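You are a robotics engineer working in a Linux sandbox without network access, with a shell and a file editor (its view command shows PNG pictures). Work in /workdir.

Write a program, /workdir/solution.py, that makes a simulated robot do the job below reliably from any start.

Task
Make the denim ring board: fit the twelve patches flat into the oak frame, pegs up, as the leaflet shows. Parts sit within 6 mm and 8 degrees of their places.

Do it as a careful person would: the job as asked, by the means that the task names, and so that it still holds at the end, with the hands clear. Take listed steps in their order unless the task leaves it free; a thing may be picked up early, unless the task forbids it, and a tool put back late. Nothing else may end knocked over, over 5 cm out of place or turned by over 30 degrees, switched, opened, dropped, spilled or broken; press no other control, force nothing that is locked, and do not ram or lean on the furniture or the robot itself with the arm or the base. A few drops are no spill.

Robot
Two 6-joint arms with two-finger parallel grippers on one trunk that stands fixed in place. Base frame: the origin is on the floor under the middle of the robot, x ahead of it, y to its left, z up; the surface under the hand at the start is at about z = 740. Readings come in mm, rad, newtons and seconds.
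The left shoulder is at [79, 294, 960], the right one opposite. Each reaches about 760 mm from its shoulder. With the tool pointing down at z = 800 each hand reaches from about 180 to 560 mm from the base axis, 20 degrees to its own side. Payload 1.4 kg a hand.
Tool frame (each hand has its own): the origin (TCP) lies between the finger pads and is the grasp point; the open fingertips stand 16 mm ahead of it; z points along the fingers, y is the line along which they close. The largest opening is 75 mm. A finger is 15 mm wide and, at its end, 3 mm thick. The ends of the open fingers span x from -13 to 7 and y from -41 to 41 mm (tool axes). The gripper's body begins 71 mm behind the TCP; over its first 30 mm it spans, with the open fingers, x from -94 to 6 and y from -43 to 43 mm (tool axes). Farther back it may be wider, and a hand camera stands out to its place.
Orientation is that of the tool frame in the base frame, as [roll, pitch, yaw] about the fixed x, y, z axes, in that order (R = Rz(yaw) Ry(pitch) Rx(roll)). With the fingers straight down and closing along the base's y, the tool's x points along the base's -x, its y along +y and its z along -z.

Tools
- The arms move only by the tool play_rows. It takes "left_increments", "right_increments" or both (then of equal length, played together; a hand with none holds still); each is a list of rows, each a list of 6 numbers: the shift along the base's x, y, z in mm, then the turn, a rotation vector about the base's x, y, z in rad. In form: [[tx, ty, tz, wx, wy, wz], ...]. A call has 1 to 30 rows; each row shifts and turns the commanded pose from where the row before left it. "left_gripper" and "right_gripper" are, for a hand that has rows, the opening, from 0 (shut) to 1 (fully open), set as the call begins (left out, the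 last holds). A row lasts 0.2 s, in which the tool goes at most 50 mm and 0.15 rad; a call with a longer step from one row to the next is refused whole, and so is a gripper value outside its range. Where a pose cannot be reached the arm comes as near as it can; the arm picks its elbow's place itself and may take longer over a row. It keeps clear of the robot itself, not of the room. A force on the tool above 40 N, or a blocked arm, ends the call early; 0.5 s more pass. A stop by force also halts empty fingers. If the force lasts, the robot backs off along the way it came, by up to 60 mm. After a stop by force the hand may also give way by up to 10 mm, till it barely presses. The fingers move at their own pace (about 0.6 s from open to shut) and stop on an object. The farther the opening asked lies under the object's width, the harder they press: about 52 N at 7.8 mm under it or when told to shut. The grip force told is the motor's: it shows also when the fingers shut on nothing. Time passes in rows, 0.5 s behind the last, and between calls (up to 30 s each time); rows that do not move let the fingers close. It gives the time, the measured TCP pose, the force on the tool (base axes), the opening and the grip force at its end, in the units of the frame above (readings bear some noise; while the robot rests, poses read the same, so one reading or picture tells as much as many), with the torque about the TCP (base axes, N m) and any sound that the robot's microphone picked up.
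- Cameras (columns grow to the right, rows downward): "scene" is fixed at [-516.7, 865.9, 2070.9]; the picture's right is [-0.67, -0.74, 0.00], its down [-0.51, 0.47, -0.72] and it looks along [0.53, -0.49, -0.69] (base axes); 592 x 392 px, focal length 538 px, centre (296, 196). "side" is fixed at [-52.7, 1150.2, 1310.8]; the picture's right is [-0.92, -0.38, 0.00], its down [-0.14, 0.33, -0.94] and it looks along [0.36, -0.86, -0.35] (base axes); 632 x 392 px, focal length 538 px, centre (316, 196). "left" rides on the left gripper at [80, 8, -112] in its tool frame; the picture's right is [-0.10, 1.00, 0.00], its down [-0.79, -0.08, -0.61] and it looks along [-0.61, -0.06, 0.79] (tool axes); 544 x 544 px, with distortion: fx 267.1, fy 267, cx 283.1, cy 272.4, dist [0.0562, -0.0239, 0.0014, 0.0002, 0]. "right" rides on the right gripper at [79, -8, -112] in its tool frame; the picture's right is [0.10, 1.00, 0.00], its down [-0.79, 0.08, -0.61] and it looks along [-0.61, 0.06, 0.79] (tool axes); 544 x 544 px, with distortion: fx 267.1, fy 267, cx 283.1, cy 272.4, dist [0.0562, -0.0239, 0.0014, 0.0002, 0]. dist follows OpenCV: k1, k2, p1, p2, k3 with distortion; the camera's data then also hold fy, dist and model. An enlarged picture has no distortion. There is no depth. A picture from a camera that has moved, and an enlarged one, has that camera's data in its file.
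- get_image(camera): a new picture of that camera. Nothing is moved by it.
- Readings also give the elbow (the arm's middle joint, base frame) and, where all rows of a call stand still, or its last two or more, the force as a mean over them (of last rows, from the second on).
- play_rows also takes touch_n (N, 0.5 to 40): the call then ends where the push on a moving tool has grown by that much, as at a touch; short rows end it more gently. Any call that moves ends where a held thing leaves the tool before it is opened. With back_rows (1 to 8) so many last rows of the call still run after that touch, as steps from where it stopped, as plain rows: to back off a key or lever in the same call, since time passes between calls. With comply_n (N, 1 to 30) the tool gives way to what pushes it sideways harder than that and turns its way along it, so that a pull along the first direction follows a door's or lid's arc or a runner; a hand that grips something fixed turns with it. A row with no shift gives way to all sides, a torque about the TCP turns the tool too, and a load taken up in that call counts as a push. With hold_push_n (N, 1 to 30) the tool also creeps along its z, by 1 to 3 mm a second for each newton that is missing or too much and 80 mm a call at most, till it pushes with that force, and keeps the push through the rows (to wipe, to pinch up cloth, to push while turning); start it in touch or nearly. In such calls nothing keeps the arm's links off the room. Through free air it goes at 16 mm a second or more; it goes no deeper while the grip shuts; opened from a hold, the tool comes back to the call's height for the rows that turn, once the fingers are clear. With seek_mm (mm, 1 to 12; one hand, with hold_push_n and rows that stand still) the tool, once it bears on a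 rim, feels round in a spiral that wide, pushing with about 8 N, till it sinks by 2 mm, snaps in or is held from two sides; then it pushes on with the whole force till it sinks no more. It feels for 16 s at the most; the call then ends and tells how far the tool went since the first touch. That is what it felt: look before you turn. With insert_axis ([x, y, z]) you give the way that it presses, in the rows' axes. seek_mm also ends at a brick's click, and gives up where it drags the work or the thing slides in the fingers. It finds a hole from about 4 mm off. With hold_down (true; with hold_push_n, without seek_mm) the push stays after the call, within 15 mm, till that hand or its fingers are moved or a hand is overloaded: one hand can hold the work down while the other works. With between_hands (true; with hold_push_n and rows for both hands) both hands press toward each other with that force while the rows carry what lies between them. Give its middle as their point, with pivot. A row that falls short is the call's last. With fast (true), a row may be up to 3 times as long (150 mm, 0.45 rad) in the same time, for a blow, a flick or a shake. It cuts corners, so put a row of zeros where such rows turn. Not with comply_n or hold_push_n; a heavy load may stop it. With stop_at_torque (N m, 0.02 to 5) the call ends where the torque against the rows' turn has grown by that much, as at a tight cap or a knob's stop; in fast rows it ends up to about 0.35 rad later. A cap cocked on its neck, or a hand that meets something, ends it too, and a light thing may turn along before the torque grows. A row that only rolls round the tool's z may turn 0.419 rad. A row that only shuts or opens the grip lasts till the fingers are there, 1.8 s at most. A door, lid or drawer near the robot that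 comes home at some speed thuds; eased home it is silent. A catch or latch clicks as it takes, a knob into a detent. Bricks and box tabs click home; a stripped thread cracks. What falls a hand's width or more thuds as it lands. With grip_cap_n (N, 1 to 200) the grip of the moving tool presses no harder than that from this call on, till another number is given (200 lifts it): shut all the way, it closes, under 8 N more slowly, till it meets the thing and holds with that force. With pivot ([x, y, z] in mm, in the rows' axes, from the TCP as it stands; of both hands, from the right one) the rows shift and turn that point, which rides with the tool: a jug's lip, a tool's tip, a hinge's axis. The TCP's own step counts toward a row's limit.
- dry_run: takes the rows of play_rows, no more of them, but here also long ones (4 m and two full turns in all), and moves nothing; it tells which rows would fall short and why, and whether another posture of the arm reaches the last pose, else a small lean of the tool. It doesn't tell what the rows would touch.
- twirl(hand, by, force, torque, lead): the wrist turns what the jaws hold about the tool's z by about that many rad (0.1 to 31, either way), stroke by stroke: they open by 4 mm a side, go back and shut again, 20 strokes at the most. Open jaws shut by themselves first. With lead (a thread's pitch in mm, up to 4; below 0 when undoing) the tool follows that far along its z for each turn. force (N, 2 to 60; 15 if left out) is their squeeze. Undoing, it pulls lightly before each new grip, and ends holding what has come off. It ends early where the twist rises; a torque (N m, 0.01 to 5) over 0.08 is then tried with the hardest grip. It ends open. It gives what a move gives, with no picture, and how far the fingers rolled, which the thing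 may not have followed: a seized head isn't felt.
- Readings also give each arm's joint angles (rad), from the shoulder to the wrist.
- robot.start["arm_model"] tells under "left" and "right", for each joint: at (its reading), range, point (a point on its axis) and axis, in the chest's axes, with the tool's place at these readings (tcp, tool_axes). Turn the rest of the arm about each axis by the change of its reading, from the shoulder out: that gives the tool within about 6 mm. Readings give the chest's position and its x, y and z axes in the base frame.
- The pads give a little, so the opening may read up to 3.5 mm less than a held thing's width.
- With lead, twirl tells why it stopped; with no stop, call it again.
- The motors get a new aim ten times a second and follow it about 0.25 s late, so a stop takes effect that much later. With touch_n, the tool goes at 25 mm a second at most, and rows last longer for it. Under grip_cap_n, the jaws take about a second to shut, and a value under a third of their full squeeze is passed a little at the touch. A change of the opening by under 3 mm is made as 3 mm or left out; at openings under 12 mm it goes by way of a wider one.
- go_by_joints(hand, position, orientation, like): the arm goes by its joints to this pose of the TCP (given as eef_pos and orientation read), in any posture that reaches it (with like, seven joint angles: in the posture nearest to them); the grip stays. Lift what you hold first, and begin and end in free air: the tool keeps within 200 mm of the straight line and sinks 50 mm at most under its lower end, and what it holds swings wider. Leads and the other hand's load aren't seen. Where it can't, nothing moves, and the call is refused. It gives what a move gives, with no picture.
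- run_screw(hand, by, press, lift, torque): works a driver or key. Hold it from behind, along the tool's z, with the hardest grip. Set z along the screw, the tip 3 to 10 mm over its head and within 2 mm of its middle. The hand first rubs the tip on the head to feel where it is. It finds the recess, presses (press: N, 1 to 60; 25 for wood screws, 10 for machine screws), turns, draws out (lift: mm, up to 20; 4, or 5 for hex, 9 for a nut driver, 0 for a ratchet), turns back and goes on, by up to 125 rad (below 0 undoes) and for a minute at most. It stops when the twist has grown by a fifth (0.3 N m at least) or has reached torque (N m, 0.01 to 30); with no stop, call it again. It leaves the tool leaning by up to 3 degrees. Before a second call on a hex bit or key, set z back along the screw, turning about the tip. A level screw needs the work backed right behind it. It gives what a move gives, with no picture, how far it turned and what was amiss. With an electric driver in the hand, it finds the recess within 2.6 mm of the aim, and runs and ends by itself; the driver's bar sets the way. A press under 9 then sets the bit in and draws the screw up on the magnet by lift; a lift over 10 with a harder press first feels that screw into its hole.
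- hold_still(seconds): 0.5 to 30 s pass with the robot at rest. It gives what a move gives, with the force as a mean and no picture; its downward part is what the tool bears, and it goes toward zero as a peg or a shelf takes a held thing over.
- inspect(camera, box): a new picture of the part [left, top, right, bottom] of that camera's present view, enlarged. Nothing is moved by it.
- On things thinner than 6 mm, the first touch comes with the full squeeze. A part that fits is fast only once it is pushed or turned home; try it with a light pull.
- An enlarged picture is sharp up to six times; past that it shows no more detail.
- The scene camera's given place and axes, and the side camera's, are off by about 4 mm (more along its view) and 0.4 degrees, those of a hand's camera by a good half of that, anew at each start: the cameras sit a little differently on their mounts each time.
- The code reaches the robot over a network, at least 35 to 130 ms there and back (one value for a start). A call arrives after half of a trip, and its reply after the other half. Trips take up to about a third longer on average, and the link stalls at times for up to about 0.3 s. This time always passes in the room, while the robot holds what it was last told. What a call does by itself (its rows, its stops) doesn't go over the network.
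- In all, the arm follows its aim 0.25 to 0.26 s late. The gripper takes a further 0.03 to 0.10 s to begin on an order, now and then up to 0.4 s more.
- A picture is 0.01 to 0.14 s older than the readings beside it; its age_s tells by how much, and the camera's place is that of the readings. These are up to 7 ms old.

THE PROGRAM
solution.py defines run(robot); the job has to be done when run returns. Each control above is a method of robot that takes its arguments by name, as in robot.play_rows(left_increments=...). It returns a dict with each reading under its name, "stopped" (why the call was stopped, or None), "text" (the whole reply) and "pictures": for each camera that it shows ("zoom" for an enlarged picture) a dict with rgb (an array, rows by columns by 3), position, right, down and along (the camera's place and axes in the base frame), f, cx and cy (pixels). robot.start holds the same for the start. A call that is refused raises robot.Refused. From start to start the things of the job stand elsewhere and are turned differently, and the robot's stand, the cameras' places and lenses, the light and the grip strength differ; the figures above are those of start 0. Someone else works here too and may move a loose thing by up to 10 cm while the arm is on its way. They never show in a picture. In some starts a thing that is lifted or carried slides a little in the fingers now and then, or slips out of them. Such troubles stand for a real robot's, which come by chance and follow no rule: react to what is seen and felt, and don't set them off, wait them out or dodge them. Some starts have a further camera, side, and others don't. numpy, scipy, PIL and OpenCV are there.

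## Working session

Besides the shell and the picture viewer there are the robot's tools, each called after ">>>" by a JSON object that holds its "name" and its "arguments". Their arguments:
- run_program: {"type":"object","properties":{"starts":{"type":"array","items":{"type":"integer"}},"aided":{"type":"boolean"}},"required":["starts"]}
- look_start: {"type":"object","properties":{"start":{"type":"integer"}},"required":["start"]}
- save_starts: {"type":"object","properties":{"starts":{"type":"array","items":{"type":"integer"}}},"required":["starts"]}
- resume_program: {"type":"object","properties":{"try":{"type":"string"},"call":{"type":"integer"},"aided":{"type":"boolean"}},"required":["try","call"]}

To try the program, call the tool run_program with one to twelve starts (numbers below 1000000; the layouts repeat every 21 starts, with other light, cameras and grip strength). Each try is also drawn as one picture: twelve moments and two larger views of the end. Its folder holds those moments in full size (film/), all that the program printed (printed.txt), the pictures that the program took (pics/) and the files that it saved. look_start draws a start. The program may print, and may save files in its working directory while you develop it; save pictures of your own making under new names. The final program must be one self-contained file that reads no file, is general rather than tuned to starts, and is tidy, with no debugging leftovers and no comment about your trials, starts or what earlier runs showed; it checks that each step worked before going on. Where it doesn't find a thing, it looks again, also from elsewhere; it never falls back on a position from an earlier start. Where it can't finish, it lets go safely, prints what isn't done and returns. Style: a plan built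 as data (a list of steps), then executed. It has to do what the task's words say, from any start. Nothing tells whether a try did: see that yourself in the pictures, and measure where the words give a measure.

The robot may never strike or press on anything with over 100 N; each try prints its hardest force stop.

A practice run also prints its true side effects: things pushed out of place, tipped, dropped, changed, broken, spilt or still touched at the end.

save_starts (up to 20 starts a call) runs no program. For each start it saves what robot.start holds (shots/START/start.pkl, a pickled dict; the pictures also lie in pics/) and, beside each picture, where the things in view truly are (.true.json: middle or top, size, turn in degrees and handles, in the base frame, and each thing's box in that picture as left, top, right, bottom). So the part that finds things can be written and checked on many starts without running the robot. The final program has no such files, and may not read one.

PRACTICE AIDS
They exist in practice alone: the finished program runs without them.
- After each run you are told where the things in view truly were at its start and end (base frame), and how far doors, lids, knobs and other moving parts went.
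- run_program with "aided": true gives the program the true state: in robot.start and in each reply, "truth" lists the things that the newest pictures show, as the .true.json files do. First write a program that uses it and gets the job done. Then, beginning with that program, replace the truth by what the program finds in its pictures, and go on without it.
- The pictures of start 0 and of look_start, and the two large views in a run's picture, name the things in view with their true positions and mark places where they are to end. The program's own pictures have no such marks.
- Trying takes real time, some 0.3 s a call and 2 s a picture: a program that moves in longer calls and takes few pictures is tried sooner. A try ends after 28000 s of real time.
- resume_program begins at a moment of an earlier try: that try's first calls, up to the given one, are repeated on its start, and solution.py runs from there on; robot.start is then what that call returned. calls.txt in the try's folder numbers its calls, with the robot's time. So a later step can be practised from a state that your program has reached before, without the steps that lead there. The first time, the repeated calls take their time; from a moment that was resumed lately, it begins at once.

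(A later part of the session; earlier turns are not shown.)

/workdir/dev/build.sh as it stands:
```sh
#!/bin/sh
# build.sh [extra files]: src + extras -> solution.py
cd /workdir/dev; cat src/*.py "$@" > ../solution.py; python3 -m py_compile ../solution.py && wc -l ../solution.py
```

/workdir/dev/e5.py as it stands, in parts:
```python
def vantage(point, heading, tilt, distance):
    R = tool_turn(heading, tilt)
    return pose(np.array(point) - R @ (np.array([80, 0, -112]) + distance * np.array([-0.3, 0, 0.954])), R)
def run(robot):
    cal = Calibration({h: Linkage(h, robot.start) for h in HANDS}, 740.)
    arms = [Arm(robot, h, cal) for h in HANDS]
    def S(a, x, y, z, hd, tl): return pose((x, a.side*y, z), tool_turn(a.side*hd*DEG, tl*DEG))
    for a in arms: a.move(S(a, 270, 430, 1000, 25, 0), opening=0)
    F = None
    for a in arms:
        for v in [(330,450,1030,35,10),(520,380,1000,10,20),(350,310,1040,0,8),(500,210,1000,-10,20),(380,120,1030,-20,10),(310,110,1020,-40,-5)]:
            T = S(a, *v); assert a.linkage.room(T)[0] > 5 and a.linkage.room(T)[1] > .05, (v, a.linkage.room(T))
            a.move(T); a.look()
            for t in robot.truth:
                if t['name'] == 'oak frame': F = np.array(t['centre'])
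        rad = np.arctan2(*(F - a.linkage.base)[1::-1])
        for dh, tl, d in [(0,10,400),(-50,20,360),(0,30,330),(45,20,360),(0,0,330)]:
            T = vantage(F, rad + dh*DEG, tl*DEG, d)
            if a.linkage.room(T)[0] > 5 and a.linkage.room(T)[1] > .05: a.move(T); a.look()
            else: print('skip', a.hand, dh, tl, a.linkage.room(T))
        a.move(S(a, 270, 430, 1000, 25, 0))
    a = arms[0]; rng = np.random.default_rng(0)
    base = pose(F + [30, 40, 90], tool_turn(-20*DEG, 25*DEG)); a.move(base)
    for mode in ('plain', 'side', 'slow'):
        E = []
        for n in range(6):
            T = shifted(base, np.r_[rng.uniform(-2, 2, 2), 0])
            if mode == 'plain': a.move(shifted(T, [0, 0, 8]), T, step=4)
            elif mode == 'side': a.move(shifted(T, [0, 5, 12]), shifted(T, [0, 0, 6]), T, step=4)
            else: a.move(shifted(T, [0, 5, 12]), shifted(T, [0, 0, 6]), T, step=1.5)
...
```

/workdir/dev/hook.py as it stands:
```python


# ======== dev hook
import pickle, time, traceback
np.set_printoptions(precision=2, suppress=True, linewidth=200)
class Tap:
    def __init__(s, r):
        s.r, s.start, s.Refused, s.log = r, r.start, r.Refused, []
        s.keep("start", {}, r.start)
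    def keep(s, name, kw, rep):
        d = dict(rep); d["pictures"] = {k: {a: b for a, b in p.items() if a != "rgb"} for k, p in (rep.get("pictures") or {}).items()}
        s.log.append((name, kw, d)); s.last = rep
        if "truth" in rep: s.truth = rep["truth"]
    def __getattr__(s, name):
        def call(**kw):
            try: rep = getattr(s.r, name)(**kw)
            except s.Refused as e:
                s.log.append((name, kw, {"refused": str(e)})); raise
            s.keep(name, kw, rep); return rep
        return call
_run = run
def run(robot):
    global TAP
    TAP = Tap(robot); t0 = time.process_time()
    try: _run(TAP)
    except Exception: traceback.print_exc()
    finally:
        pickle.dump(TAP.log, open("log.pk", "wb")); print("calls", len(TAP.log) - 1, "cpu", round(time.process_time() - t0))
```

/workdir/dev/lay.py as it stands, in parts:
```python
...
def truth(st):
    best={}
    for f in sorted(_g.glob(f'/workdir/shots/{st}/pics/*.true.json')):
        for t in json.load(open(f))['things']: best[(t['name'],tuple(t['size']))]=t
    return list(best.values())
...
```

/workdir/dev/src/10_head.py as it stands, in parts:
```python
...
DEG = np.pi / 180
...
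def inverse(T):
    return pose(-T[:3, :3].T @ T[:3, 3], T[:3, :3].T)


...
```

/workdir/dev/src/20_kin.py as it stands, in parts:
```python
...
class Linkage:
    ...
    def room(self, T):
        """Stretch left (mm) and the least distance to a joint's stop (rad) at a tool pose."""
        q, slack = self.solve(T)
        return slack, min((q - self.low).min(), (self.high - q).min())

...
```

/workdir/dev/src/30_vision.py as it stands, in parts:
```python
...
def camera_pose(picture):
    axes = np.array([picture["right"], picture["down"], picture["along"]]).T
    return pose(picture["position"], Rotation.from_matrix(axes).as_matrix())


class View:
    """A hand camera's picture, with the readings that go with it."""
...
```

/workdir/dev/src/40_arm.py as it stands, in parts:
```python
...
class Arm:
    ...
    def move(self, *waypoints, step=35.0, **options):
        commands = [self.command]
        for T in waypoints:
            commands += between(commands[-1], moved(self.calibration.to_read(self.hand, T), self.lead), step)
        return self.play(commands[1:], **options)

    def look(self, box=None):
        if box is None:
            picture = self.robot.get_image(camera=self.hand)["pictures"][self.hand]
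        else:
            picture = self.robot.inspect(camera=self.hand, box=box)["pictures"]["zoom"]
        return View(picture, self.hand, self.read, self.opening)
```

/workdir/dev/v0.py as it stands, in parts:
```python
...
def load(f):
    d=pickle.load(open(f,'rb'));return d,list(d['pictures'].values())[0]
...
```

>>> {"name": "run_program", "arguments": {"starts": [0,2,7,9,10,13,14,17], "aided": true}}

```text
start 0: the program ran to its end; ended at 13 s after 12 calls; force stops 0; side effects: none; picture: runs/006_start0/film.png
truly, at the start (base frame, mm): dark denim patch middle [501.0, -233.0, 758.0], turned 42.0 degrees; pale denim patch middle [621.0, 365.0, 758.0], turned -27.0 degrees; grey denim patch middle [477.0, -405.0, 758.0], turned -71.0 degrees; cream denim patch middle [314.0, -36.0, 758.0], turned -130.0 degrees; grey denim patch middle [527.0, 392.0, 758.0], turned 173.0 degrees; cream denim patch middle [350.0, -409.0, 758.0], turned 163.0 degrees; dark denim patch middle [511.0, 182.0, 758.0], turned -94.0 degrees; pale denim patch middle [293.0, -271.0, 758.0], turned -133.0 degrees; pale denim patch middle [775.0, -364.0, 758.0], turned 80.0 degrees; dark denim patch middle [362.0, 217.0, 758.0], turned -145.0 degrees; cream denim patch middle [699.0, -206.0, 758.0], turned -173.0 degrees; grey denim patch middle [369.0, 345.0, 758.0], turned 141.0 degrees; oak frame middle [510.0, -20.0, 749.0], turned -90.0 degrees; leaflet middle [746.0, 93.0, 873.0], turned -90.0 degrees
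truly, at the end (base frame, mm): dark denim patch middle [501.0, -233.0, 758.0], turned 42.0 degrees; pale denim patch middle [621.0, 365.0, 758.0], turned -27.0 degrees; grey denim patch middle [477.0, -405.0, 758.0], turned -71.0 degrees; cream denim patch middle [314.0, -36.0, 758.0], turned -130.0 degrees; grey denim patch middle [527.0, 392.0, 758.0], turned 173.0 degrees; cream denim patch middle [350.0, -409.0, 758.0], turned 163.0 degrees; dark denim patch middle [511.0, 182.0, 758.0], turned -94.0 degrees; pale denim patch middle [293.0, -271.0, 758.0], turned -133.0 degrees; pale denim patch middle [775.0, -364.0, 758.0], turned 80.0 degrees; dark denim patch middle [362.0, 217.0, 758.0], turned -145.0 degrees; cream denim patch middle [699.0, -206.0, 758.0], turned -173.0 degrees; grey denim patch middle [369.0, 345.0, 758.0], turned 141.0 degrees; oak frame middle [510.0, -20.0, 749.0], turned -90.0 degrees; leaflet middle [746.0, 93.0, 873.0], turned -90.0 degrees
Traceback (most recent call last):
  File "solution.py", line 590, in run
    try: _run(TAP)
         ~~~~^^^^^
  File "solution.py", line 543, in run
    T = S(a, *v); assert a.linkage.room(T)[0] > 5 and a.linkage.room(T)[1] > .05, (v, a.linkage.room(T))
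                         ^^^^^^^^^^^^^^^^^^^^^^^^^^^^^^^^^^^^^^^^^^^^^^^^^^^^^^^
AssertionError: ((310, 110, 1020, -40, -5), (np.float64(51.69006467511724), np.float64(-0.1086084801564069)))
calls 12 cpu 0

start 2: the program ran to its end; ended at 13 s after 12 calls; force stops 0; side effects: none; picture: runs/006_start2/film.png
truly, at the start (base frame, mm): dark denim patch middle [412.0, -149.0, 758.0], turned 65.0 degrees; pale denim patch middle [574.0, 484.0, 758.0], turned -70.0 degrees; grey denim patch middle [639.0, -333.0, 758.0], turned -115.0 degrees; cream denim patch middle [364.0, 345.0, 758.0], turned 30.0 degrees; grey denim patch middle [678.0, 428.0, 758.0], turned -91.0 degrees; cream denim patch middle [297.0, -306.0, 758.0], turned -172.0 degrees; dark denim patch middle [570.0, 275.0, 758.0], turned -169.0 degrees; pale denim patch middle [294.0, 61.0, 758.0], turned 118.0 degrees; pale denim patch middle [798.0, -245.0, 758.0], turned 96.0 degrees; dark denim patch middle [553.0, 378.0, 758.0], turned 48.0 degrees; cream denim patch middle [634.0, -188.0, 758.0], turned -109.0 degrees; grey denim patch middle [382.0, 449.0, 758.0], turned -84.0 degrees; oak frame middle [510.0, 80.0, 749.0], turned -90.0 degrees
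truly, at the end (base frame, mm): dark denim patch middle [412.0, -149.0, 758.0], turned 65.0 degrees; pale denim patch middle [574.0, 484.0, 758.0], turned -70.0 degrees; grey denim patch middle [639.0, -333.0, 758.0], turned -115.0 degrees; cream denim patch middle [364.0, 345.0, 758.0], turned 30.0 degrees; grey denim patch middle [678.0, 428.0, 758.0], turned -91.0 degrees; cream denim patch middle [297.0, -306.0, 758.0], turned -172.0 degrees; dark denim patch middle [570.0, 275.0, 758.0], turned -169.0 degrees; pale denim patch middle [294.0, 61.0, 758.0], turned 118.0 degrees; pale denim patch middle [798.0, -245.0, 758.0], turned 96.0 degrees; dark denim patch middle [553.0, 378.0, 758.0], turned 48.0 degrees; cream denim patch middle [634.0, -188.0, 758.0], turned -109.0 degrees; grey denim patch middle [382.0, 449.0, 758.0], turned -84.0 degrees; oak frame middle [510.0, 80.0, 749.0], turned -90.0 degrees
Traceback (most recent call last):
  File "solution.py", line 590, in run
    try: _run(TAP)
         ~~~~^^^^^
  File "solution.py", line 543, in run
    T = S(a, *v); assert a.linkage.room(T)[0] > 5 and a.linkage.room(T)[1] > .05, (v, a.linkage.room(T))
                         ^^^^^^^^^^^^^^^^^^^^^^^^^^^^^^^^^^^^^^^^^^^^^^^^^^^^^^^
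AssertionError: ((310, 110, 1020, -40, -5), (np.float64(51.81471314106915), np.float64(-0.10798223395784934)))
calls 12 cpu 0

start 7: the program ran to its end; ended at 13 s after 12 calls; force stops 0; side effects: none; picture: runs/006_start7/film.png
truly, at the start (base frame, mm): dark denim patch middle [400.0, -314.0, 758.0], turned -11.0 degrees; pale denim patch middle [680.0, 154.0, 758.0], turned -66.0 degrees; grey denim patch middle [674.0, -283.0, 758.0], turned 86.0 degrees; cream denim patch middle [567.0, 143.0, 758.0], turned -85.0 degrees; grey denim patch middle [794.0, 193.0, 758.0], turned 100.0 degrees; cream denim patch middle [483.0, -434.0, 758.0], turned 53.0 degrees; dark denim patch middle [512.0, 298.0, 758.0], turned -69.0 degrees; pale denim patch middle [339.0, -147.0, 758.0], turned -139.0 degrees; pale denim patch middle [566.0, -614.0, 758.0], turned 57.0 degrees; dark denim patch middle [291.0, 0.0, 758.0], turned 50.0 degrees; cream denim patch middle [611.0, -413.0, 758.0], turned -77.0 degrees; grey denim patch middle [360.0, 311.0, 758.0], turned 39.0 degrees; oak frame middle [510.0, -120.0, 749.0], turned -90.0 degrees
truly, at the end (base frame, mm): dark denim patch middle [400.0, -314.0, 758.0], turned -11.0 degrees; pale denim patch middle [680.0, 154.0, 758.0], turned -66.0 degrees; grey denim patch middle [674.0, -283.0, 758.0], turned 86.0 degrees; cream denim patch middle [567.0, 143.0, 758.0], turned -85.0 degrees; grey denim patch middle [794.0, 193.0, 758.0], turned 100.0 degrees; cream denim patch middle [483.0, -434.0, 758.0], turned 53.0 degrees; dark denim patch middle [512.0, 298.0, 758.0], turned -69.0 degrees; pale denim patch middle [339.0, -147.0, 758.0], turned -139.0 degrees; pale denim patch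 middle [566.0, -614.0, 758.0], turned 57.0 degrees; dark denim patch middle [291.0, 0.0, 758.0], turned 50.0 degrees; cream denim patch middle [611.0, -413.0, 758.0], turned -77.0 degrees; grey denim patch middle [360.0, 311.0, 758.0], turned 39.0 degrees; oak frame middle [510.0, -120.0, 749.0], turned -90.0 degrees
Traceback (most recent call last):
  File "solution.py", line 590, in run
    try: _run(TAP)
         ~~~~^^^^^
  File "solution.py", line 543, in run
    T = S(a, *v); assert a.linkage.room(T)[0] > 5 and a.linkage.room(T)[1] > .05, (v, a.linkage.room(T))
                         ^^^^^^^^^^^^^^^^^^^^^^^^^^^^^^^^^^^^^^^^^^^^^^^^^^^^^^^
AssertionError: ((310, 110, 1020, -40, -5), (np.float64(51.48483959319924), np.float64(-0.10946387557077486)))
calls 12 cpu 0

start 9: the program ran to its end; ended at 13 s after 12 calls; force stops 0; side effects: none; picture: runs/006_start9/film.png
truly, at the start (base frame, mm): dark denim patch middle [251.0, -224.0, 758.0], turned -122.0 degrees; pale denim patch middle [520.0, 337.0, 758.0], turned 166.0 degrees; grey denim patch middle [579.0, -370.0, 758.0], turned -70.0 degrees; cream denim patch middle [648.0, 350.0, 758.0], turned 172.0 degrees; grey denim patch middle [671.0, 250.0, 758.0], turned 115.0 degrees; cream denim patch middle [406.0, -436.0, 758.0], turned -159.0 degrees; dark denim patch middle [491.0, 192.0, 758.0], turned 135.0 degrees; pale denim patch middle [501.0, -248.0, 758.0], turned 72.0 degrees; pale denim patch middle [657.0, -502.0, 758.0], turned -22.0 degrees; dark denim patch middle [501.0, 469.0, 758.0], turned -28.0 degrees; cream denim patch middle [717.0, -340.0, 758.0], turned 168.0 degrees; grey denim patch middle [315.0, 248.0, 758.0], turned -62.0 degrees; oak frame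 middle [510.0, -20.0, 749.0], turned -90.0 degrees
truly, at the end (base frame, mm): dark denim patch middle [251.0, -224.0, 758.0], turned -122.0 degrees; pale denim patch middle [520.0, 337.0, 758.0], turned 166.0 degrees; grey denim patch middle [579.0, -370.0, 758.0], turned -70.0 degrees; cream denim patch middle [648.0, 350.0, 758.0], turned 172.0 degrees; grey denim patch middle [671.0, 250.0, 758.0], turned 115.0 degrees; cream denim patch middle [406.0, -436.0, 758.0], turned -159.0 degrees; dark denim patch middle [491.0, 192.0, 758.0], turned 135.0 degrees; pale denim patch middle [501.0, -248.0, 758.0], turned 72.0 degrees; pale denim patch middle [657.0, -502.0, 758.0], turned -22.0 degrees; dark denim patch middle [501.0, 469.0, 758.0], turned -28.0 degrees; cream denim patch middle [717.0, -340.0, 758.0], turned 168.0 degrees; grey denim patch middle [315.0, 248.0, 758.0], turned -62.0 degrees; oak frame middle [510.0, -20.0, 749.0], turned -90.0 degrees; leaflet middle [761.0, -28.0, 873.0], turned -97.0 degrees
Traceback (most recent call last):
  File "solution.py", line 590, in run
    try: _run(TAP)
         ~~~~^^^^^
  File "solution.py", line 543, in run
    T = S(a, *v); assert a.linkage.room(T)[0] > 5 and a.linkage.room(T)[1] > .05, (v, a.linkage.room(T))
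                         ^^^^^^^^^^^^^^^^^^^^^^^^^^^^^^^^^^^^^^^^^^^^^^^^^^^^^^^
AssertionError: ((310, 110, 1020, -40, -5), (np.float64(51.56787199935309), np.float64(-0.10894915461171495)))
calls 12 cpu 0

start 10: the program ran to its end; ended at 11 s after 12 calls; force stops 0; side effects: none; picture: runs/006_start10/film.png
truly, at the start (base frame, mm): dark denim patch middle [308.0, -75.0, 758.0], turned 128.0 degrees; pale denim patch middle [667.0, 45.0, 758.0], turned 71.0 degrees; grey denim patch middle [651.0, -337.0, 758.0], turned -97.0 degrees; cream denim patch middle [261.0, 377.0, 758.0], turned -14.0 degrees; grey denim patch middle [593.0, 347.0, 758.0], turned -129.0 degrees; cream denim patch middle [286.0, -377.0, 758.0], turned 164.0 degrees; dark denim patch middle [308.0, 38.0, 758.0], turned 73.0 degrees; pale denim patch middle [406.0, -265.0, 758.0], turned -84.0 degrees; pale denim patch middle [535.0, -417.0, 758.0], turned 130.0 degrees; dark denim patch middle [454.0, 419.0, 758.0], turned -65.0 degrees; cream denim patch middle [542.0, -191.0, 758.0], turned 106.0 degrees; grey denim patch middle [730.0, 402.0, 758.0], turned -95.0 degrees; oak frame middle [510.0, 30.0, 749.0], turned -90.0 degrees; red square mop pad middle [480.0, 645.0, 753.0], turned -100.0 degrees; red square mop pad middle [555.0, 642.0, 753.0], turned -76.0 degrees
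truly, at the end (base frame, mm): dark denim patch middle [308.0, -75.0, 758.0], turned 128.0 degrees; pale denim patch middle [667.0, 45.0, 758.0], turned 71.0 degrees; grey denim patch middle [651.0, -337.0, 758.0], turned -97.0 degrees; cream denim patch middle [261.0, 377.0, 758.0], turned -14.0 degrees; grey denim patch middle [593.0, 347.0, 758.0], turned -129.0 degrees; cream denim patch middle [286.0, -377.0, 758.0], turned 164.0 degrees; dark denim patch middle [308.0, 38.0, 758.0], turned 73.0 degrees; pale denim patch middle [406.0, -265.0, 758.0], turned -84.0 degrees; pale denim patch middle [535.0, -417.0, 758.0], turned 130.0 degrees; dark denim patch middle [454.0, 419.0, 758.0], turned -65.0 degrees; cream denim patch middle [542.0, -191.0, 758.0], turned 106.0 degrees; grey denim patch middle [730.0, 402.0, 758.0], turned -95.0 degrees; oak frame middle [510.0, 30.0, 749.0], turned -90.0 degrees
Traceback (most recent call last):
  File "solution.py", line 590, in run
    try: _run(TAP)
         ~~~~^^^^^
  File "solution.py", line 543, in run
    T = S(a, *v); assert a.linkage.room(T)[0] > 5 and a.linkage.room(T)[1] > .05, (v, a.linkage.room(T))
                         ^^^^^^^^^^^^^^^^^^^^^^^^^^^^^^^^^^^^^^^^^^^^^^^^^^^^^^^
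AssertionError: ((310, 110, 1020, -40, -5), (np.float64(51.642857948720916), np.float64(-0.10874118539202016)))
calls 12 cpu 0

start 13: the program ran to its end; ended at 12 s after 12 calls; force stops 0; side effects: none; picture: runs/006_start13/film.png
truly, at the start (base frame, mm): dark denim patch middle [549.0, -296.0, 758.0], turned 53.0 degrees; pale denim patch middle [344.0, 105.0, 758.0], turned -94.0 degrees; grey denim patch middle [594.0, -457.0, 758.0], turned 161.0 degrees; cream denim patch middle [357.0, -56.0, 758.0], turned -56.0 degrees; grey denim patch middle [569.0, 212.0, 758.0], turned -22.0 degrees; cream denim patch middle [451.0, -411.0, 758.0], turned 167.0 degrees; dark denim patch middle [432.0, 269.0, 758.0], turned -139.0 degrees; pale denim patch middle [318.0, -233.0, 758.0], turned 68.0 degrees; pale denim patch middle [762.0, -497.0, 758.0], turned 162.0 degrees; dark denim patch middle [620.0, 329.0, 758.0], turned 26.0 degrees; cream denim patch middle [760.0, -339.0, 758.0], turned -165.0 degrees; grey denim patch middle [456.0, 403.0, 758.0], turned -61.0 degrees; oak frame middle [560.0, -70.0, 749.0], turned -90.0 degrees
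truly, at the end (base frame, mm): dark denim patch middle [549.0, -296.0, 758.0], turned 53.0 degrees; pale denim patch middle [344.0, 105.0, 758.0], turned -94.0 degrees; grey denim patch middle [594.0, -457.0, 758.0], turned 161.0 degrees; cream denim patch middle [357.0, -56.0, 758.0], turned -56.0 degrees; grey denim patch middle [569.0, 212.0, 758.0], turned -22.0 degrees; cream denim patch middle [451.0, -411.0, 758.0], turned 167.0 degrees; dark denim patch middle [432.0, 269.0, 758.0], turned -139.0 degrees; pale denim patch middle [318.0, -233.0, 758.0], turned 68.0 degrees; pale denim patch middle [762.0, -497.0, 758.0], turned 162.0 degrees; dark denim patch middle [620.0, 329.0, 758.0], turned 26.0 degrees; cream denim patch middle [760.0, -339.0, 758.0], turned -165.0 degrees; grey denim patch middle [456.0, 403.0, 758.0], turned -61.0 degrees; oak frame middle [560.0, -70.0, 749.0], turned -90.0 degrees
Traceback (most recent call last):
  File "solution.py", line 590, in run
    try: _run(TAP)
         ~~~~^^^^^
  File "solution.py", line 543, in run
    T = S(a, *v); assert a.linkage.room(T)[0] > 5 and a.linkage.room(T)[1] > .05, (v, a.linkage.room(T))
                         ^^^^^^^^^^^^^^^^^^^^^^^^^^^^^^^^^^^^^^^^^^^^^^^^^^^^^^^
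AssertionError: ((310, 110, 1020, -40, -5), (np.float64(51.656700589429704), np.float64(-0.1087037779714155)))
calls 12 cpu 0

start 14: the program ran to its end; ended at 14 s after 12 calls; force stops 0; side effects: none; picture: runs/006_start14/film.png
truly, at the start (base frame, mm): dark denim patch middle [310.0, -392.0, 758.0], turned 74.0 degrees; pale denim patch middle [587.0, 265.0, 758.0], turned -164.0 degrees; grey denim patch middle [435.0, -368.0, 758.0], turned 54.0 degrees; cream denim patch middle [669.0, 6.0, 758.0], turned 30.0 degrees; grey denim patch middle [650.0, 383.0, 758.0], turned 121.0 degrees; cream denim patch middle [547.0, -402.0, 758.0], turned -105.0 degrees; dark denim patch middle [484.0, 143.0, 758.0], turned 118.0 degrees; pale denim patch middle [315.0, -241.0, 758.0], turned 38.0 degrees; pale denim patch middle [692.0, -376.0, 758.0], turned 65.0 degrees; dark denim patch middle [467.0, 259.0, 758.0], turned -100.0 degrees; cream denim patch middle [552.0, -294.0, 758.0], turned 162.0 degrees; grey denim patch middle [409.0, 363.0, 758.0], turned -149.0 degrees; oak frame middle [510.0, -70.0, 749.0], turned -90.0 degrees
truly, at the end (base frame, mm): dark denim patch middle [310.0, -392.0, 758.0], turned 74.0 degrees; pale denim patch middle [587.0, 265.0, 758.0], turned -164.0 degrees; grey denim patch middle [435.0, -368.0, 758.0], turned 54.0 degrees; cream denim patch middle [669.0, 6.0, 758.0], turned 30.0 degrees; grey denim patch middle [650.0, 383.0, 758.0], turned 121.0 degrees; cream denim patch middle [547.0, -402.0, 758.0], turned -105.0 degrees; dark denim patch middle [484.0, 143.0, 758.0], turned 118.0 degrees; pale denim patch middle [315.0, -241.0, 758.0], turned 38.0 degrees; pale denim patch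 middle [692.0, -376.0, 758.0], turned 65.0 degrees; dark denim patch middle [467.0, 259.0, 758.0], turned -100.0 degrees; cream denim patch middle [552.0, -294.0, 758.0], turned 162.0 degrees; grey denim patch middle [409.0, 363.0, 758.0], turned -149.0 degrees; oak frame middle [510.0, -70.0, 749.0], turned -90.0 degrees
Traceback (most recent call last):
  File "solution.py", line 590, in run
    try: _run(TAP)
         ~~~~^^^^^
  File "solution.py", line 543, in run
    T = S(a, *v); assert a.linkage.room(T)[0] > 5 and a.linkage.room(T)[1] > .05, (v, a.linkage.room(T))
                         ^^^^^^^^^^^^^^^^^^^^^^^^^^^^^^^^^^^^^^^^^^^^^^^^^^^^^^^
AssertionError: ((310, 110, 1020, -40, -5), (np.float64(51.56289944179912), np.float64(-0.10952174889636046)))
calls 12 cpu 0

start 17: the program ran to its end; ended at 12 s after 12 calls; force stops 0; side effects: none; picture: runs/006_start17/film.png
truly, at the start (base frame, mm): dark denim patch middle [534.0, -212.0, 758.0], turned -137.0 degrees; pale denim patch middle [675.0, 245.0, 758.0], turned -88.0 degrees; grey denim patch middle [402.0, -302.0, 758.0], turned 120.0 degrees; cream denim patch middle [524.0, 265.0, 758.0], turned 11.0 degrees; grey denim patch middle [730.0, 411.0, 758.0], turned -46.0 degrees; cream denim patch middle [466.0, -426.0, 758.0], turned -167.0 degrees; dark denim patch middle [556.0, 401.0, 758.0], turned -21.0 degrees; pale denim patch middle [350.0, -124.0, 758.0], turned -71.0 degrees; pale denim patch middle [784.0, -340.0, 758.0], turned -116.0 degrees; dark denim patch middle [369.0, 375.0, 758.0], turned -119.0 degrees; cream denim patch middle [664.0, -216.0, 758.0], turned 132.0 degrees; grey denim patch middle [288.0, 127.0, 758.0], turned 173.0 degrees
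truly, at the end (base frame, mm): dark denim patch middle [534.0, -212.0, 758.0], turned -137.0 degrees; pale denim patch middle [675.0, 245.0, 758.0], turned -88.0 degrees; grey denim patch middle [402.0, -302.0, 758.0], turned 120.0 degrees; cream denim patch middle [524.0, 265.0, 758.0], turned 11.0 degrees; grey denim patch middle [730.0, 411.0, 758.0], turned -46.0 degrees; cream denim patch middle [466.0, -426.0, 758.0], turned -167.0 degrees; dark denim patch middle [556.0, 401.0, 758.0], turned -21.0 degrees; pale denim patch middle [350.0, -124.0, 758.0], turned -71.0 degrees; pale denim patch middle [784.0, -340.0, 758.0], turned -116.0 degrees; dark denim patch middle [369.0, 375.0, 758.0], turned -119.0 degrees; cream denim patch middle [664.0, -216.0, 758.0], turned 132.0 degrees; grey denim patch middle [288.0, 127.0, 758.0], turned 173.0 degrees; oak frame middle [560.0, 30.0, 749.0], turned -90.0 degrees
Traceback (most recent call last):
  File "solution.py", line 590, in run
    try: _run(TAP)
         ~~~~^^^^^
  File "solution.py", line 543, in run
    T = S(a, *v); assert a.linkage.room(T)[0] > 5 and a.linkage.room(T)[1] > .05, (v, a.linkage.room(T))
                         ^^^^^^^^^^^^^^^^^^^^^^^^^^^^^^^^^^^^^^^^^^^^^^^^^^^^^^^
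AssertionError: ((310, 110, 1020, -40, -5), (np.float64(51.47974375849407), np.float64(-0.11003676676932783)))
calls 12 cpu 0
```

```bash
cd /workdir/dev && cat > mock.py <<'E'
import sys,pickle,numpy as np,os
from scipy.spatial.transform import Rotation as Rot
class Mock:
    class Refused(Exception): pass
    def __init__(s,st):
        s.start=pickle.load(open(f'/workdir/shots/{st}/start.pkl','rb'));s.d=dict(s.start)
        import lay; s.start['truth']=s.d['truth']=lay.truth(st)
    def play_rows(s,**k):
        for h in('left','right'):
            rows=k.get(h+'_increments',[]);assert len(rows)<=30
            for r in rows:
                assert np.linalg.norm(r[:3])<=50 and np.linalg.norm(r[3:])<=.15,r
                s.d[h+'_eef_pos']=list(np.add(s.d[h+'_eef_pos'],r[:3]));s.d[h+'_orientation']=list((Rot.from_rotvec(r[3:])*Rot.from_euler('xyz',s.d[h+'_orientation'])).as_euler('xyz'))
            if h+'_gripper' in k: s.d[h+'_grip_width']=75*k[h+'_gripper']
        return {**s.d,'stopped':None,'pictures':{}}
    def get_image(s,camera): return {**s.d,'pictures':{camera:s.start['pictures'][camera]}}
if __name__=='__main__':
    g={};exec(compile(open('/workdir/solution.py').read(),'solution.py','exec'),g);os.chdir('/tmp')
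    for st in sys.argv[1:]: g['run'](Mock(int(st)))
E
sed -i 's/(310,110,1020,-40,-5)/(320,110,980,-40,0)/' e5.py; ./build.sh e5.py hook.py; python3 mock.py 0 2 13 2>&1 | grep -v -e mean -e ' sd '; python3 - <<'E'
import pickle
l=pickle.load(open('/workdir/runs/006_start0/log.pk','rb'));print([ (n,list(d)) for n,k,d in l[4:5]]);print([x[0] for x in l])
E
ls ../runs/006_start0/pics
```

```text
593 ../solution.py
skip left 0 10 (np.float64(-17.877145806714225), np.float64(-0.19793079191321694))
skip left -50 20 (np.float64(5.437421760378129), np.float64(0.03699234169275778))
skip left 0 0 (np.float64(-87.16424253079879), np.float64(-0.1893714050390325))
skip right 0 10 (np.float64(0.4696103512129639), np.float64(-0.17765638905657233))
skip right 0 0 (np.float64(-66.85386028893708), np.float64(-0.20391449480183055))
calls 76 cpu 0
skip left 0 0 (np.float64(-40.06245985967303), np.float64(-0.22468632224958673))
skip right 0 10 (np.float64(-49.057165431706494), np.float64(-0.16218733371179117))
skip right -50 20 (np.float64(-26.425255119526128), np.float64(-0.07597857473415282))
skip right 45 20 (np.float64(-16.39894596444094), np.float64(-0.055415334028153795))
skip right 0 0 (np.float64(-121.30586215038954), np.float64(-0.16701311088777948))
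calls 76 cpu 0
skip left 0 10 (np.float64(-77.64258547428074), np.float64(-0.13365663026214136))
skip left -50 20 (np.float64(-55.56474246569201), np.float64(-0.04776532806347733))
skip left 45 20 (np.float64(-45.50499719515142), np.float64(-0.026618742926878936))
skip left 0 0 (np.float64(-152.2101541296155), np.float64(-0.14919220631520336))
skip right 0 10 (np.float64(-16.29580819319699), np.float64(-0.19986693543121437))
skip right 0 0 (np.float64(-85.42104432879535), np.float64(-0.19057769169823913))
calls 74 cpu 0
[('get_image', ['stopped', 'text', 'taken', 'truth', 'pictures'])]
['start', 'play_rows', 'play_rows', 'play_rows', 'get_image', 'play_rows', 'get_image', 'play_rows', 'get_image', 'play_rows', 'get_image', 'play_rows', 'get_image']
000_left.json
000_left.png
000_right.json
000_right.png
000_scene.json
000_scene.png
000_side.json
000_side.png
004_left.json
004_left.png
007_left.json
007_left.png
009_left.json
009_left.png
012_left.json
012_left.png
014_left.json
014_left.png
```

```bash
cd /workdir/dev && python3 - <<'E'
s=open('e5.py').read()
a=s.index("        for dh, tl, d in");b=s.index("        a.move(S(a, 270, 430, 1000, 25, 0))\n    a = arms[0]")
s=s[:a]+'''        for dh, t0, d in [(0,10,380),(-50,15,340),(0,35,300),(45,15,340),(0,10,270)]:
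            for tl in range(t0, 50, 3):
                T = vantage(F, rad + dh*DEG, tl*DEG, d)
                if a.linkage.room(T)[0] > 8 and a.linkage.room(T)[1] > .06: a.move(T); a.look(); break
            else: print('skip', a.hand, dh)
            if not hasattr(robot.r, 'hold_still'): print(dh, tl, T[:3,3])
'''+s[b:]
s=s.replace("if not hasattr(robot.r, 'hold_still')","if type(robot.r).__name__=='Mock'")
open('e5.py','w').write(s)
s=open('src/40_arm.py').read()
s=s.replace("return View(picture, self.hand, self.read, self.opening)","""            return View(picture, self.hand, self.read, self.opening)""").replace("""
                    return View""","""
            return View""")
s=s[:s.index("    def look(self")]+'''    def look(self):
        picture = self.robot.get_image(camera=self.hand)["pictures"][self.hand]
        return View(picture, self.hand, camera_pose(picture) @ inverse(self.mount), self.opening)
'''
open('src/40_arm.py','w').write(s)
E
./build.sh e5.py hook.py; python3 mock.py 2 13 2>&1 | grep -v -e mean -e ' sd '
```

```text
592 ../solution.py
0 10 [440.83 113.81 989.81]
-50 15 [491.62 153.96 948.43]
0 35 [412.87 127.47 885.96]
45 15 [437.92  55.25 948.43]
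0 10 [486.4   91.53 892.19]
0 19 [423.14   6.62 974.8 ]
-50 30 [386.6  101.33 921.91]
0 35 [427.42  10.23 885.96]
45 27 [500.28 -35.6  928.23]
0 22 [467.63  44.21 883.6 ]
calls 86 cpu 0
0 22 [459.24   4.6  968.54]
-50 36 [551.33  72.36 907.87]
0 35 [473.11  -5.67 885.96]
45 33 [427.36 -89.79 915.12]
0 25 [509.82 -32.85 880.52]
0 13 [ 478.7  -107.39  985.45]
-50 21 [472.63 -28.7  939.37]
0 35 [ 461.78 -115.17  885.96]
45 18 [ 529.97 -151.17  944.17]
0 16 [522.67 -87.17 888.66]
calls 86 cpu 0
```

>>> {"name": "run_program", "arguments": {"starts": [2,7,9,10,13,14], "aided": true}}

```text
start 2: the program ran to its end; ended at 144 s after 86 calls; force stops 0; side effects: none; picture: runs/007_start2/film.png
truly, at the start (base frame, mm): dark denim patch middle [412.0, -149.0, 758.0], turned 65.0 degrees; pale denim patch middle [574.0, 484.0, 758.0], turned -70.0 degrees; grey denim patch middle [639.0, -333.0, 758.0], turned -115.0 degrees; cream denim patch middle [364.0, 345.0, 758.0], turned 30.0 degrees; grey denim patch middle [678.0, 428.0, 758.0], turned -91.0 degrees; cream denim patch middle [297.0, -306.0, 758.0], turned -172.0 degrees; dark denim patch middle [570.0, 275.0, 758.0], turned -169.0 degrees; pale denim patch middle [294.0, 61.0, 758.0], turned 118.0 degrees; pale denim patch middle [798.0, -245.0, 758.0], turned 96.0 degrees; dark denim patch middle [553.0, 378.0, 758.0], turned 48.0 degrees; cream denim patch middle [634.0, -188.0, 758.0], turned -109.0 degrees; grey denim patch middle [382.0, 449.0, 758.0], turned -84.0 degrees; oak frame middle [510.0, 80.0, 749.0], turned -90.0 degrees
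truly, at the end (base frame, mm): dark denim patch middle [412.0, -149.0, 758.0], turned 65.0 degrees; pale denim patch middle [574.0, 484.0, 758.0], turned -70.0 degrees; grey denim patch middle [639.0, -333.0, 758.0], turned -115.0 degrees; cream denim patch middle [364.0, 345.0, 758.0], turned 30.0 degrees; grey denim patch middle [678.0, 428.0, 758.0], turned -91.0 degrees; cream denim patch middle [297.0, -306.0, 758.0], turned -172.0 degrees; dark denim patch middle [570.0, 275.0, 758.0], turned -169.0 degrees; pale denim patch middle [294.0, 61.0, 758.0], turned 118.0 degrees; pale denim patch middle [798.0, -245.0, 758.0], turned 96.0 degrees; dark denim patch middle [553.0, 378.0, 758.0], turned 48.0 degrees; cream denim patch middle [634.0, -188.0, 758.0], turned -109.0 degrees; grey denim patch middle [382.0, 449.0, 758.0], turned -84.0 degrees
plain mean [ 1.55  0.74  2.38  0.02 -0.39 -0.04  0.17 -0.17  2.62] 
    sd [0.7  0.85 1.63 0.09 0.15 0.07 0.6  0.44 1.84]
side mean [ 1.03  2.14  4.38 -0.1  -0.55 -0.17  0.33 -0.47  0.67] 
    sd [0.56 0.58 0.61 0.1  0.11 0.04 0.74 0.48 0.85]
slow mean [ 0.69  2.88  4.22 -0.15 -0.52 -0.28  0.45 -0.2   0.3 ] 
    sd [0.35 0.34 0.47 0.03 0.06 0.04 0.46 0.42 0.91]
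calls 86 cpu 1

start 7: the program ran to its end; ended at 147 s after 86 calls; force stops 0; side effects: none; picture: runs/007_start7/film.png
truly, at the start (base frame, mm): dark denim patch middle [400.0, -314.0, 758.0], turned -11.0 degrees; pale denim patch middle [680.0, 154.0, 758.0], turned -66.0 degrees; grey denim patch middle [674.0, -283.0, 758.0], turned 86.0 degrees; cream denim patch middle [567.0, 143.0, 758.0], turned -85.0 degrees; grey denim patch middle [794.0, 193.0, 758.0], turned 100.0 degrees; cream denim patch middle [483.0, -434.0, 758.0], turned 53.0 degrees; dark denim patch middle [512.0, 298.0, 758.0], turned -69.0 degrees; pale denim patch middle [339.0, -147.0, 758.0], turned -139.0 degrees; pale denim patch middle [566.0, -614.0, 758.0], turned 57.0 degrees; dark denim patch middle [291.0, 0.0, 758.0], turned 50.0 degrees; cream denim patch middle [611.0, -413.0, 758.0], turned -77.0 degrees; grey denim patch middle [360.0, 311.0, 758.0], turned 39.0 degrees; oak frame middle [510.0, -120.0, 749.0], turned -90.0 degrees
truly, at the end (base frame, mm): dark denim patch middle [400.0, -314.0, 758.0], turned -11.0 degrees; pale denim patch middle [680.0, 154.0, 758.0], turned -66.0 degrees; grey denim patch middle [674.0, -283.0, 758.0], turned 86.0 degrees; cream denim patch middle [567.0, 143.0, 758.0], turned -85.0 degrees; grey denim patch middle [794.0, 193.0, 758.0], turned 100.0 degrees; cream denim patch middle [483.0, -434.0, 758.0], turned 53.0 degrees; dark denim patch middle [512.0, 298.0, 758.0], turned -69.0 degrees; pale denim patch middle [339.0, -147.0, 758.0], turned -139.0 degrees; pale denim patch middle [566.0, -614.0, 758.0], turned 57.0 degrees; dark denim patch middle [291.0, 0.0, 758.0], turned 50.0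 degrees; cream denim patch middle [611.0, -413.0, 758.0], turned -77.0 degrees; grey denim patch middle [360.0, 311.0, 758.0], turned 39.0 degrees; red square mop pad middle [480.0, 495.0, 753.0], turned -100.0 degrees; teal square mop pad middle [477.0, 570.0, 753.0], turned -82.0 degrees; red square mop pad middle [555.0, 492.0, 753.0], turned -76.0 degrees; teal square mop pad middle [553.0, 568.0, 753.0], turned -85.0 degrees
plain mean [-23.44  43.42  16.77   0.63   1.92   3.51  -0.72   0.15  -3.85] 
    sd [1.01 1.85 3.85 0.35 0.25 0.15 1.65 2.08 4.17]
side mean [-23.62  45.12  16.     0.81   1.94   3.53  -0.2    0.75  -3.7 ] 
    sd [0.91 0.65 2.77 0.2  0.2  0.05 1.4  1.36 3.86]
slow mean [-24.4   46.49  11.87   1.11   2.3    3.47   0.63   0.95   0.83] 
    sd [0.77 0.64 1.7  0.1  0.12 0.05 0.6  0.46 1.84]
calls 86 cpu 1

start 9: the program ran to its end; ended at 145 s after 86 calls; force stops 0; side effects: none; picture: runs/007_start9/film.png
truly, at the start (base frame, mm): dark denim patch middle [251.0, -224.0, 758.0], turned -122.0 degrees; pale denim patch middle [520.0, 337.0, 758.0], turned 166.0 degrees; grey denim patch middle [579.0, -370.0, 758.0], turned -70.0 degrees; cream denim patch middle [648.0, 350.0, 758.0], turned 172.0 degrees; grey denim patch middle [671.0, 250.0, 758.0], turned 115.0 degrees; cream denim patch middle [406.0, -436.0, 758.0], turned -159.0 degrees; dark denim patch middle [491.0, 192.0, 758.0], turned 135.0 degrees; pale denim patch middle [501.0, -248.0, 758.0], turned 72.0 degrees; pale denim patch middle [657.0, -502.0, 758.0], turned -22.0 degrees; dark denim patch middle [501.0, 469.0, 758.0], turned -28.0 degrees; cream denim patch middle [717.0, -340.0, 758.0], turned 168.0 degrees; grey denim patch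 middle [315.0, 248.0, 758.0], turned -62.0 degrees; oak frame middle [510.0, -20.0, 749.0], turned -90.0 degrees
truly, at the end (base frame, mm): dark denim patch middle [251.0, -224.0, 758.0], turned -122.0 degrees; pale denim patch middle [520.0, 337.0, 758.0], turned 166.0 degrees; grey denim patch middle [579.0, -370.0, 758.0], turned -70.0 degrees; cream denim patch middle [648.0, 350.0, 758.0], turned 172.0 degrees; grey denim patch middle [671.0, 250.0, 758.0], turned 115.0 degrees; cream denim patch middle [406.0, -436.0, 758.0], turned -159.0 degrees; dark denim patch middle [491.0, 192.0, 758.0], turned 135.0 degrees; pale denim patch middle [501.0, -248.0, 758.0], turned 72.0 degrees; pale denim patch middle [657.0, -502.0, 758.0], turned -22.0 degrees; dark denim patch middle [501.0, 469.0, 758.0], turned -28.0 degrees; cream denim patch middle [717.0, -340.0, 758.0], turned 168.0 degrees; grey denim patch middle [315.0, 248.0, 758.0], turned -62.0 degrees; red square mop pad middle [480.0, 595.0, 753.0], turned -100.0 degrees; teal square mop pad middle [477.0, 670.0, 753.0], turned -82.0 degrees; red square mop pad middle [555.0, 592.0, 753.0], turned -76.0 degrees; teal square mop pad middle [553.0, 668.0, 753.0], turned -85.0 degrees
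plain mean [ 0.2  -0.33  2.3  -0.12 -0.01 -0.04  0.62 -0.28  1.93] 
    sd [1.18 0.93 2.73 0.19 0.29 0.06 0.87 0.47 1.61]
side mean [ 0.52  0.74  6.07 -0.27 -0.35 -0.06 -0.65  0.35 -1.58] 
    sd [0.33 0.56 1.31 0.06 0.13 0.04 0.41 0.57 1.29]
slow mean [ 0.35  2.49  5.07 -0.16 -0.23 -0.1  -0.35 -0.05 -0.33] 
    sd [0.76 0.3  1.18 0.04 0.1  0.04 0.82 0.43 0.66]
calls 86 cpu 1

start 10: the program ran to its end; ended at 142 s after 86 calls; force stops 0; side effects: none; picture: runs/007_start10/film.png
truly, at the start (base frame, mm): dark denim patch middle [308.0, -75.0, 758.0], turned 128.0 degrees; pale denim patch middle [667.0, 45.0, 758.0], turned 71.0 degrees; grey denim patch middle [651.0, -337.0, 758.0], turned -97.0 degrees; cream denim patch middle [261.0, 377.0, 758.0], turned -14.0 degrees; grey denim patch middle [593.0, 347.0, 758.0], turned -129.0 degrees; cream denim patch middle [286.0, -377.0, 758.0], turned 164.0 degrees; dark denim patch middle [308.0, 38.0, 758.0], turned 73.0 degrees; pale denim patch middle [406.0, -265.0, 758.0], turned -84.0 degrees; pale denim patch middle [535.0, -417.0, 758.0], turned 130.0 degrees; dark denim patch middle [454.0, 419.0, 758.0], turned -65.0 degrees; cream denim patch middle [542.0, -191.0, 758.0], turned 106.0 degrees; grey denim patch middle [730.0, 402.0, 758.0], turned -95.0 degrees; oak frame middle [510.0, 30.0, 749.0], turned -90.0 degrees; red square mop pad middle [480.0, 645.0, 753.0], turned -100.0 degrees; red square mop pad middle [555.0, 642.0, 753.0], turned -76.0 degrees
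truly, at the end (base frame, mm): dark denim patch middle [308.0, -75.0, 758.0], turned 128.0 degrees; pale denim patch middle [667.0, 45.0, 758.0], turned 71.0 degrees; grey denim patch middle [651.0, -337.0, 758.0], turned -97.0 degrees; cream denim patch middle [261.0, 377.0, 758.0], turned -14.0 degrees; grey denim patch middle [593.0, 347.0, 758.0], turned -129.0 degrees; cream denim patch middle [286.0, -377.0, 758.0], turned 164.0 degrees; dark denim patch middle [308.0, 38.0, 758.0], turned 73.0 degrees; pale denim patch middle [406.0, -265.0, 758.0], turned -84.0 degrees; pale denim patch middle [535.0, -417.0, 758.0], turned 130.0 degrees; dark denim patch middle [454.0, 419.0, 758.0], turned -65.0 degrees; cream denim patch middle [542.0, -191.0, 758.0], turned 106.0 degrees; grey denim patch middle [730.0, 402.0, 758.0], turned -95.0 degrees; red square mop pad middle [480.0, 645.0, 753.0], turned -100.0 degrees; red square mop pad middle [555.0, 642.0, 753.0], turned -76.0 degrees; teal square mop pad middle [477.0, 720.0, 753.0], turned -82.0 degrees
plain mean [ 0.68 -0.98  1.48  0.05 -0.09  0.06  0.63 -0.23  2.57] 
    sd [0.86 0.95 2.27 0.11 0.22 0.15 0.47 0.64 1.76]
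side mean [ 0.87 -0.08  4.68 -0.07 -0.39 -0.13 -0.03  0.3  -0.53] 
    sd [0.26 0.54 0.32 0.04 0.03 0.04 0.3  0.77 0.93]
slow mean [ 0.75  1.41  4.4  -0.04 -0.33 -0.11 -0.02 -0.35 -0.07] 
    sd [0.43 0.43 0.35 0.06 0.06 0.05 0.64 0.25 0.46]
calls 86 cpu 1

start 13: the program ran to its end; ended at 146 s after 86 calls; force stops 0; side effects: none; picture: runs/007_start13/film.png
truly, at the start (base frame, mm): dark denim patch middle [549.0, -296.0, 758.0], turned 53.0 degrees; pale denim patch middle [344.0, 105.0, 758.0], turned -94.0 degrees; grey denim patch middle [594.0, -457.0, 758.0], turned 161.0 degrees; cream denim patch middle [357.0, -56.0, 758.0], turned -56.0 degrees; grey denim patch middle [569.0, 212.0, 758.0], turned -22.0 degrees; cream denim patch middle [451.0, -411.0, 758.0], turned 167.0 degrees; dark denim patch middle [432.0, 269.0, 758.0], turned -139.0 degrees; pale denim patch middle [318.0, -233.0, 758.0], turned 68.0 degrees; pale denim patch middle [762.0, -497.0, 758.0], turned 162.0 degrees; dark denim patch middle [620.0, 329.0, 758.0], turned 26.0 degrees; cream denim patch middle [760.0, -339.0, 758.0], turned -165.0 degrees; grey denim patch middle [456.0, 403.0, 758.0], turned -61.0 degrees; oak frame middle [560.0, -70.0, 749.0], turned -90.0 degrees
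truly, at the end (base frame, mm): dark denim patch middle [549.0, -296.0, 758.0], turned 53.0 degrees; pale denim patch middle [344.0, 105.0, 758.0], turned -94.0 degrees; grey denim patch middle [594.0, -457.0, 758.0], turned 161.0 degrees; cream denim patch middle [357.0, -56.0, 758.0], turned -56.0 degrees; grey denim patch middle [569.0, 212.0, 758.0], turned -22.0 degrees; cream denim patch middle [451.0, -411.0, 758.0], turned 167.0 degrees; dark denim patch middle [432.0, 269.0, 758.0], turned -139.0 degrees; pale denim patch middle [318.0, -233.0, 758.0], turned 68.0 degrees; pale denim patch middle [762.0, -497.0, 758.0], turned 162.0 degrees; dark denim patch middle [620.0, 329.0, 758.0], turned 26.0 degrees; cream denim patch middle [760.0, -339.0, 758.0], turned -165.0 degrees; grey denim patch middle [456.0, 403.0, 758.0], turned -61.0 degrees; red square mop pad middle [530.0, 545.0, 753.0], turned -100.0 degrees; teal square mop pad middle [527.0, 620.0, 753.0], turned -82.0 degrees
plain mean [-39.3   52.51  17.25   0.85   2.89   5.07  -0.78  -0.35  -2.65] 
    sd [0.85 0.74 2.81 0.21 0.29 0.1  0.61 1.18 4.23]
side mean [-39.93  53.49  17.1    0.95   2.95   4.95  -0.32  -0.08  -1.78] 
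    sd [1.14 0.79 3.93 0.27 0.38 0.02 0.71 1.28 4.33]
slow mean [-39.66  55.16  15.12   1.08   3.08   5.01  -0.33  -0.5    0.78] 
    sd [0.61 0.36 0.52 0.06 0.06 0.06 0.68 0.38 1.57]
calls 86 cpu 1

start 14: the program ran to its end; ended at 148 s after 86 calls; force stops 0; side effects: none; picture: runs/007_start14/film.png
truly, at the start (base frame, mm): dark denim patch middle [310.0, -392.0, 758.0], turned 74.0 degrees; pale denim patch middle [587.0, 265.0, 758.0], turned -164.0 degrees; grey denim patch middle [435.0, -368.0, 758.0], turned 54.0 degrees; cream denim patch middle [669.0, 6.0, 758.0], turned 30.0 degrees; grey denim patch middle [650.0, 383.0, 758.0], turned 121.0 degrees; cream denim patch middle [547.0, -402.0, 758.0], turned -105.0 degrees; dark denim patch middle [484.0, 143.0, 758.0], turned 118.0 degrees; pale denim patch middle [315.0, -241.0, 758.0], turned 38.0 degrees; pale denim patch middle [692.0, -376.0, 758.0], turned 65.0 degrees; dark denim patch middle [467.0, 259.0, 758.0], turned -100.0 degrees; cream denim patch middle [552.0, -294.0, 758.0], turned 162.0 degrees; grey denim patch middle [409.0, 363.0, 758.0], turned -149.0 degrees; oak frame middle [510.0, -70.0, 749.0], turned -90.0 degrees
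truly, at the end (base frame, mm): dark denim patch middle [310.0, -392.0, 758.0], turned 74.0 degrees; pale denim patch middle [587.0, 265.0, 758.0], turned -164.0 degrees; grey denim patch middle [435.0, -368.0, 758.0], turned 54.0 degrees; cream denim patch middle [669.0, 6.0, 758.0], turned 30.0 degrees; grey denim patch middle [650.0, 383.0, 758.0], turned 121.0 degrees; cream denim patch middle [547.0, -402.0, 758.0], turned -105.0 degrees; dark denim patch middle [484.0, 143.0, 758.0], turned 118.0 degrees; pale denim patch middle [315.0, -241.0, 758.0], turned 38.0 degrees; pale denim patch middle [692.0, -376.0, 758.0], turned 65.0 degrees; dark denim patch middle [467.0, 259.0, 758.0], turned -100.0 degrees; cream denim patch middle [552.0, -294.0, 758.0], turned 162.0 degrees; grey denim patch middle [409.0, 363.0, 758.0], turned -149.0 degrees; red square mop pad middle [480.0, 545.0, 753.0], turned -100.0 degrees; teal square mop pad middle [477.0, 620.0, 753.0], turned -82.0 degrees; red square mop pad middle [555.0, 542.0, 753.0], turned -76.0 degrees; teal square mop pad middle [553.0, 618.0, 753.0], turned -85.0 degrees
plain mean [-0.54  1.16  6.18 -0.17 -0.16 -0.01 -1.82  0.27 -4.4 ] 
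    sd [1.82 1.57 4.02 0.32 0.39 0.24 1.96 1.25 4.14]
side mean [-0.55  2.82  6.73 -0.22 -0.11 -0.18 -2.1   0.2  -5.43] 
    sd [1.03 1.26 3.48 0.29 0.36 0.14 1.51 1.   4.07]
slow mean [-1.93  4.36  2.6   0.13  0.26 -0.11  0.33  0.2   0.03] 
    sd [0.55 0.22 1.38 0.13 0.14 0.03 0.35 1.14 1.54]
calls 86 cpu 1
```

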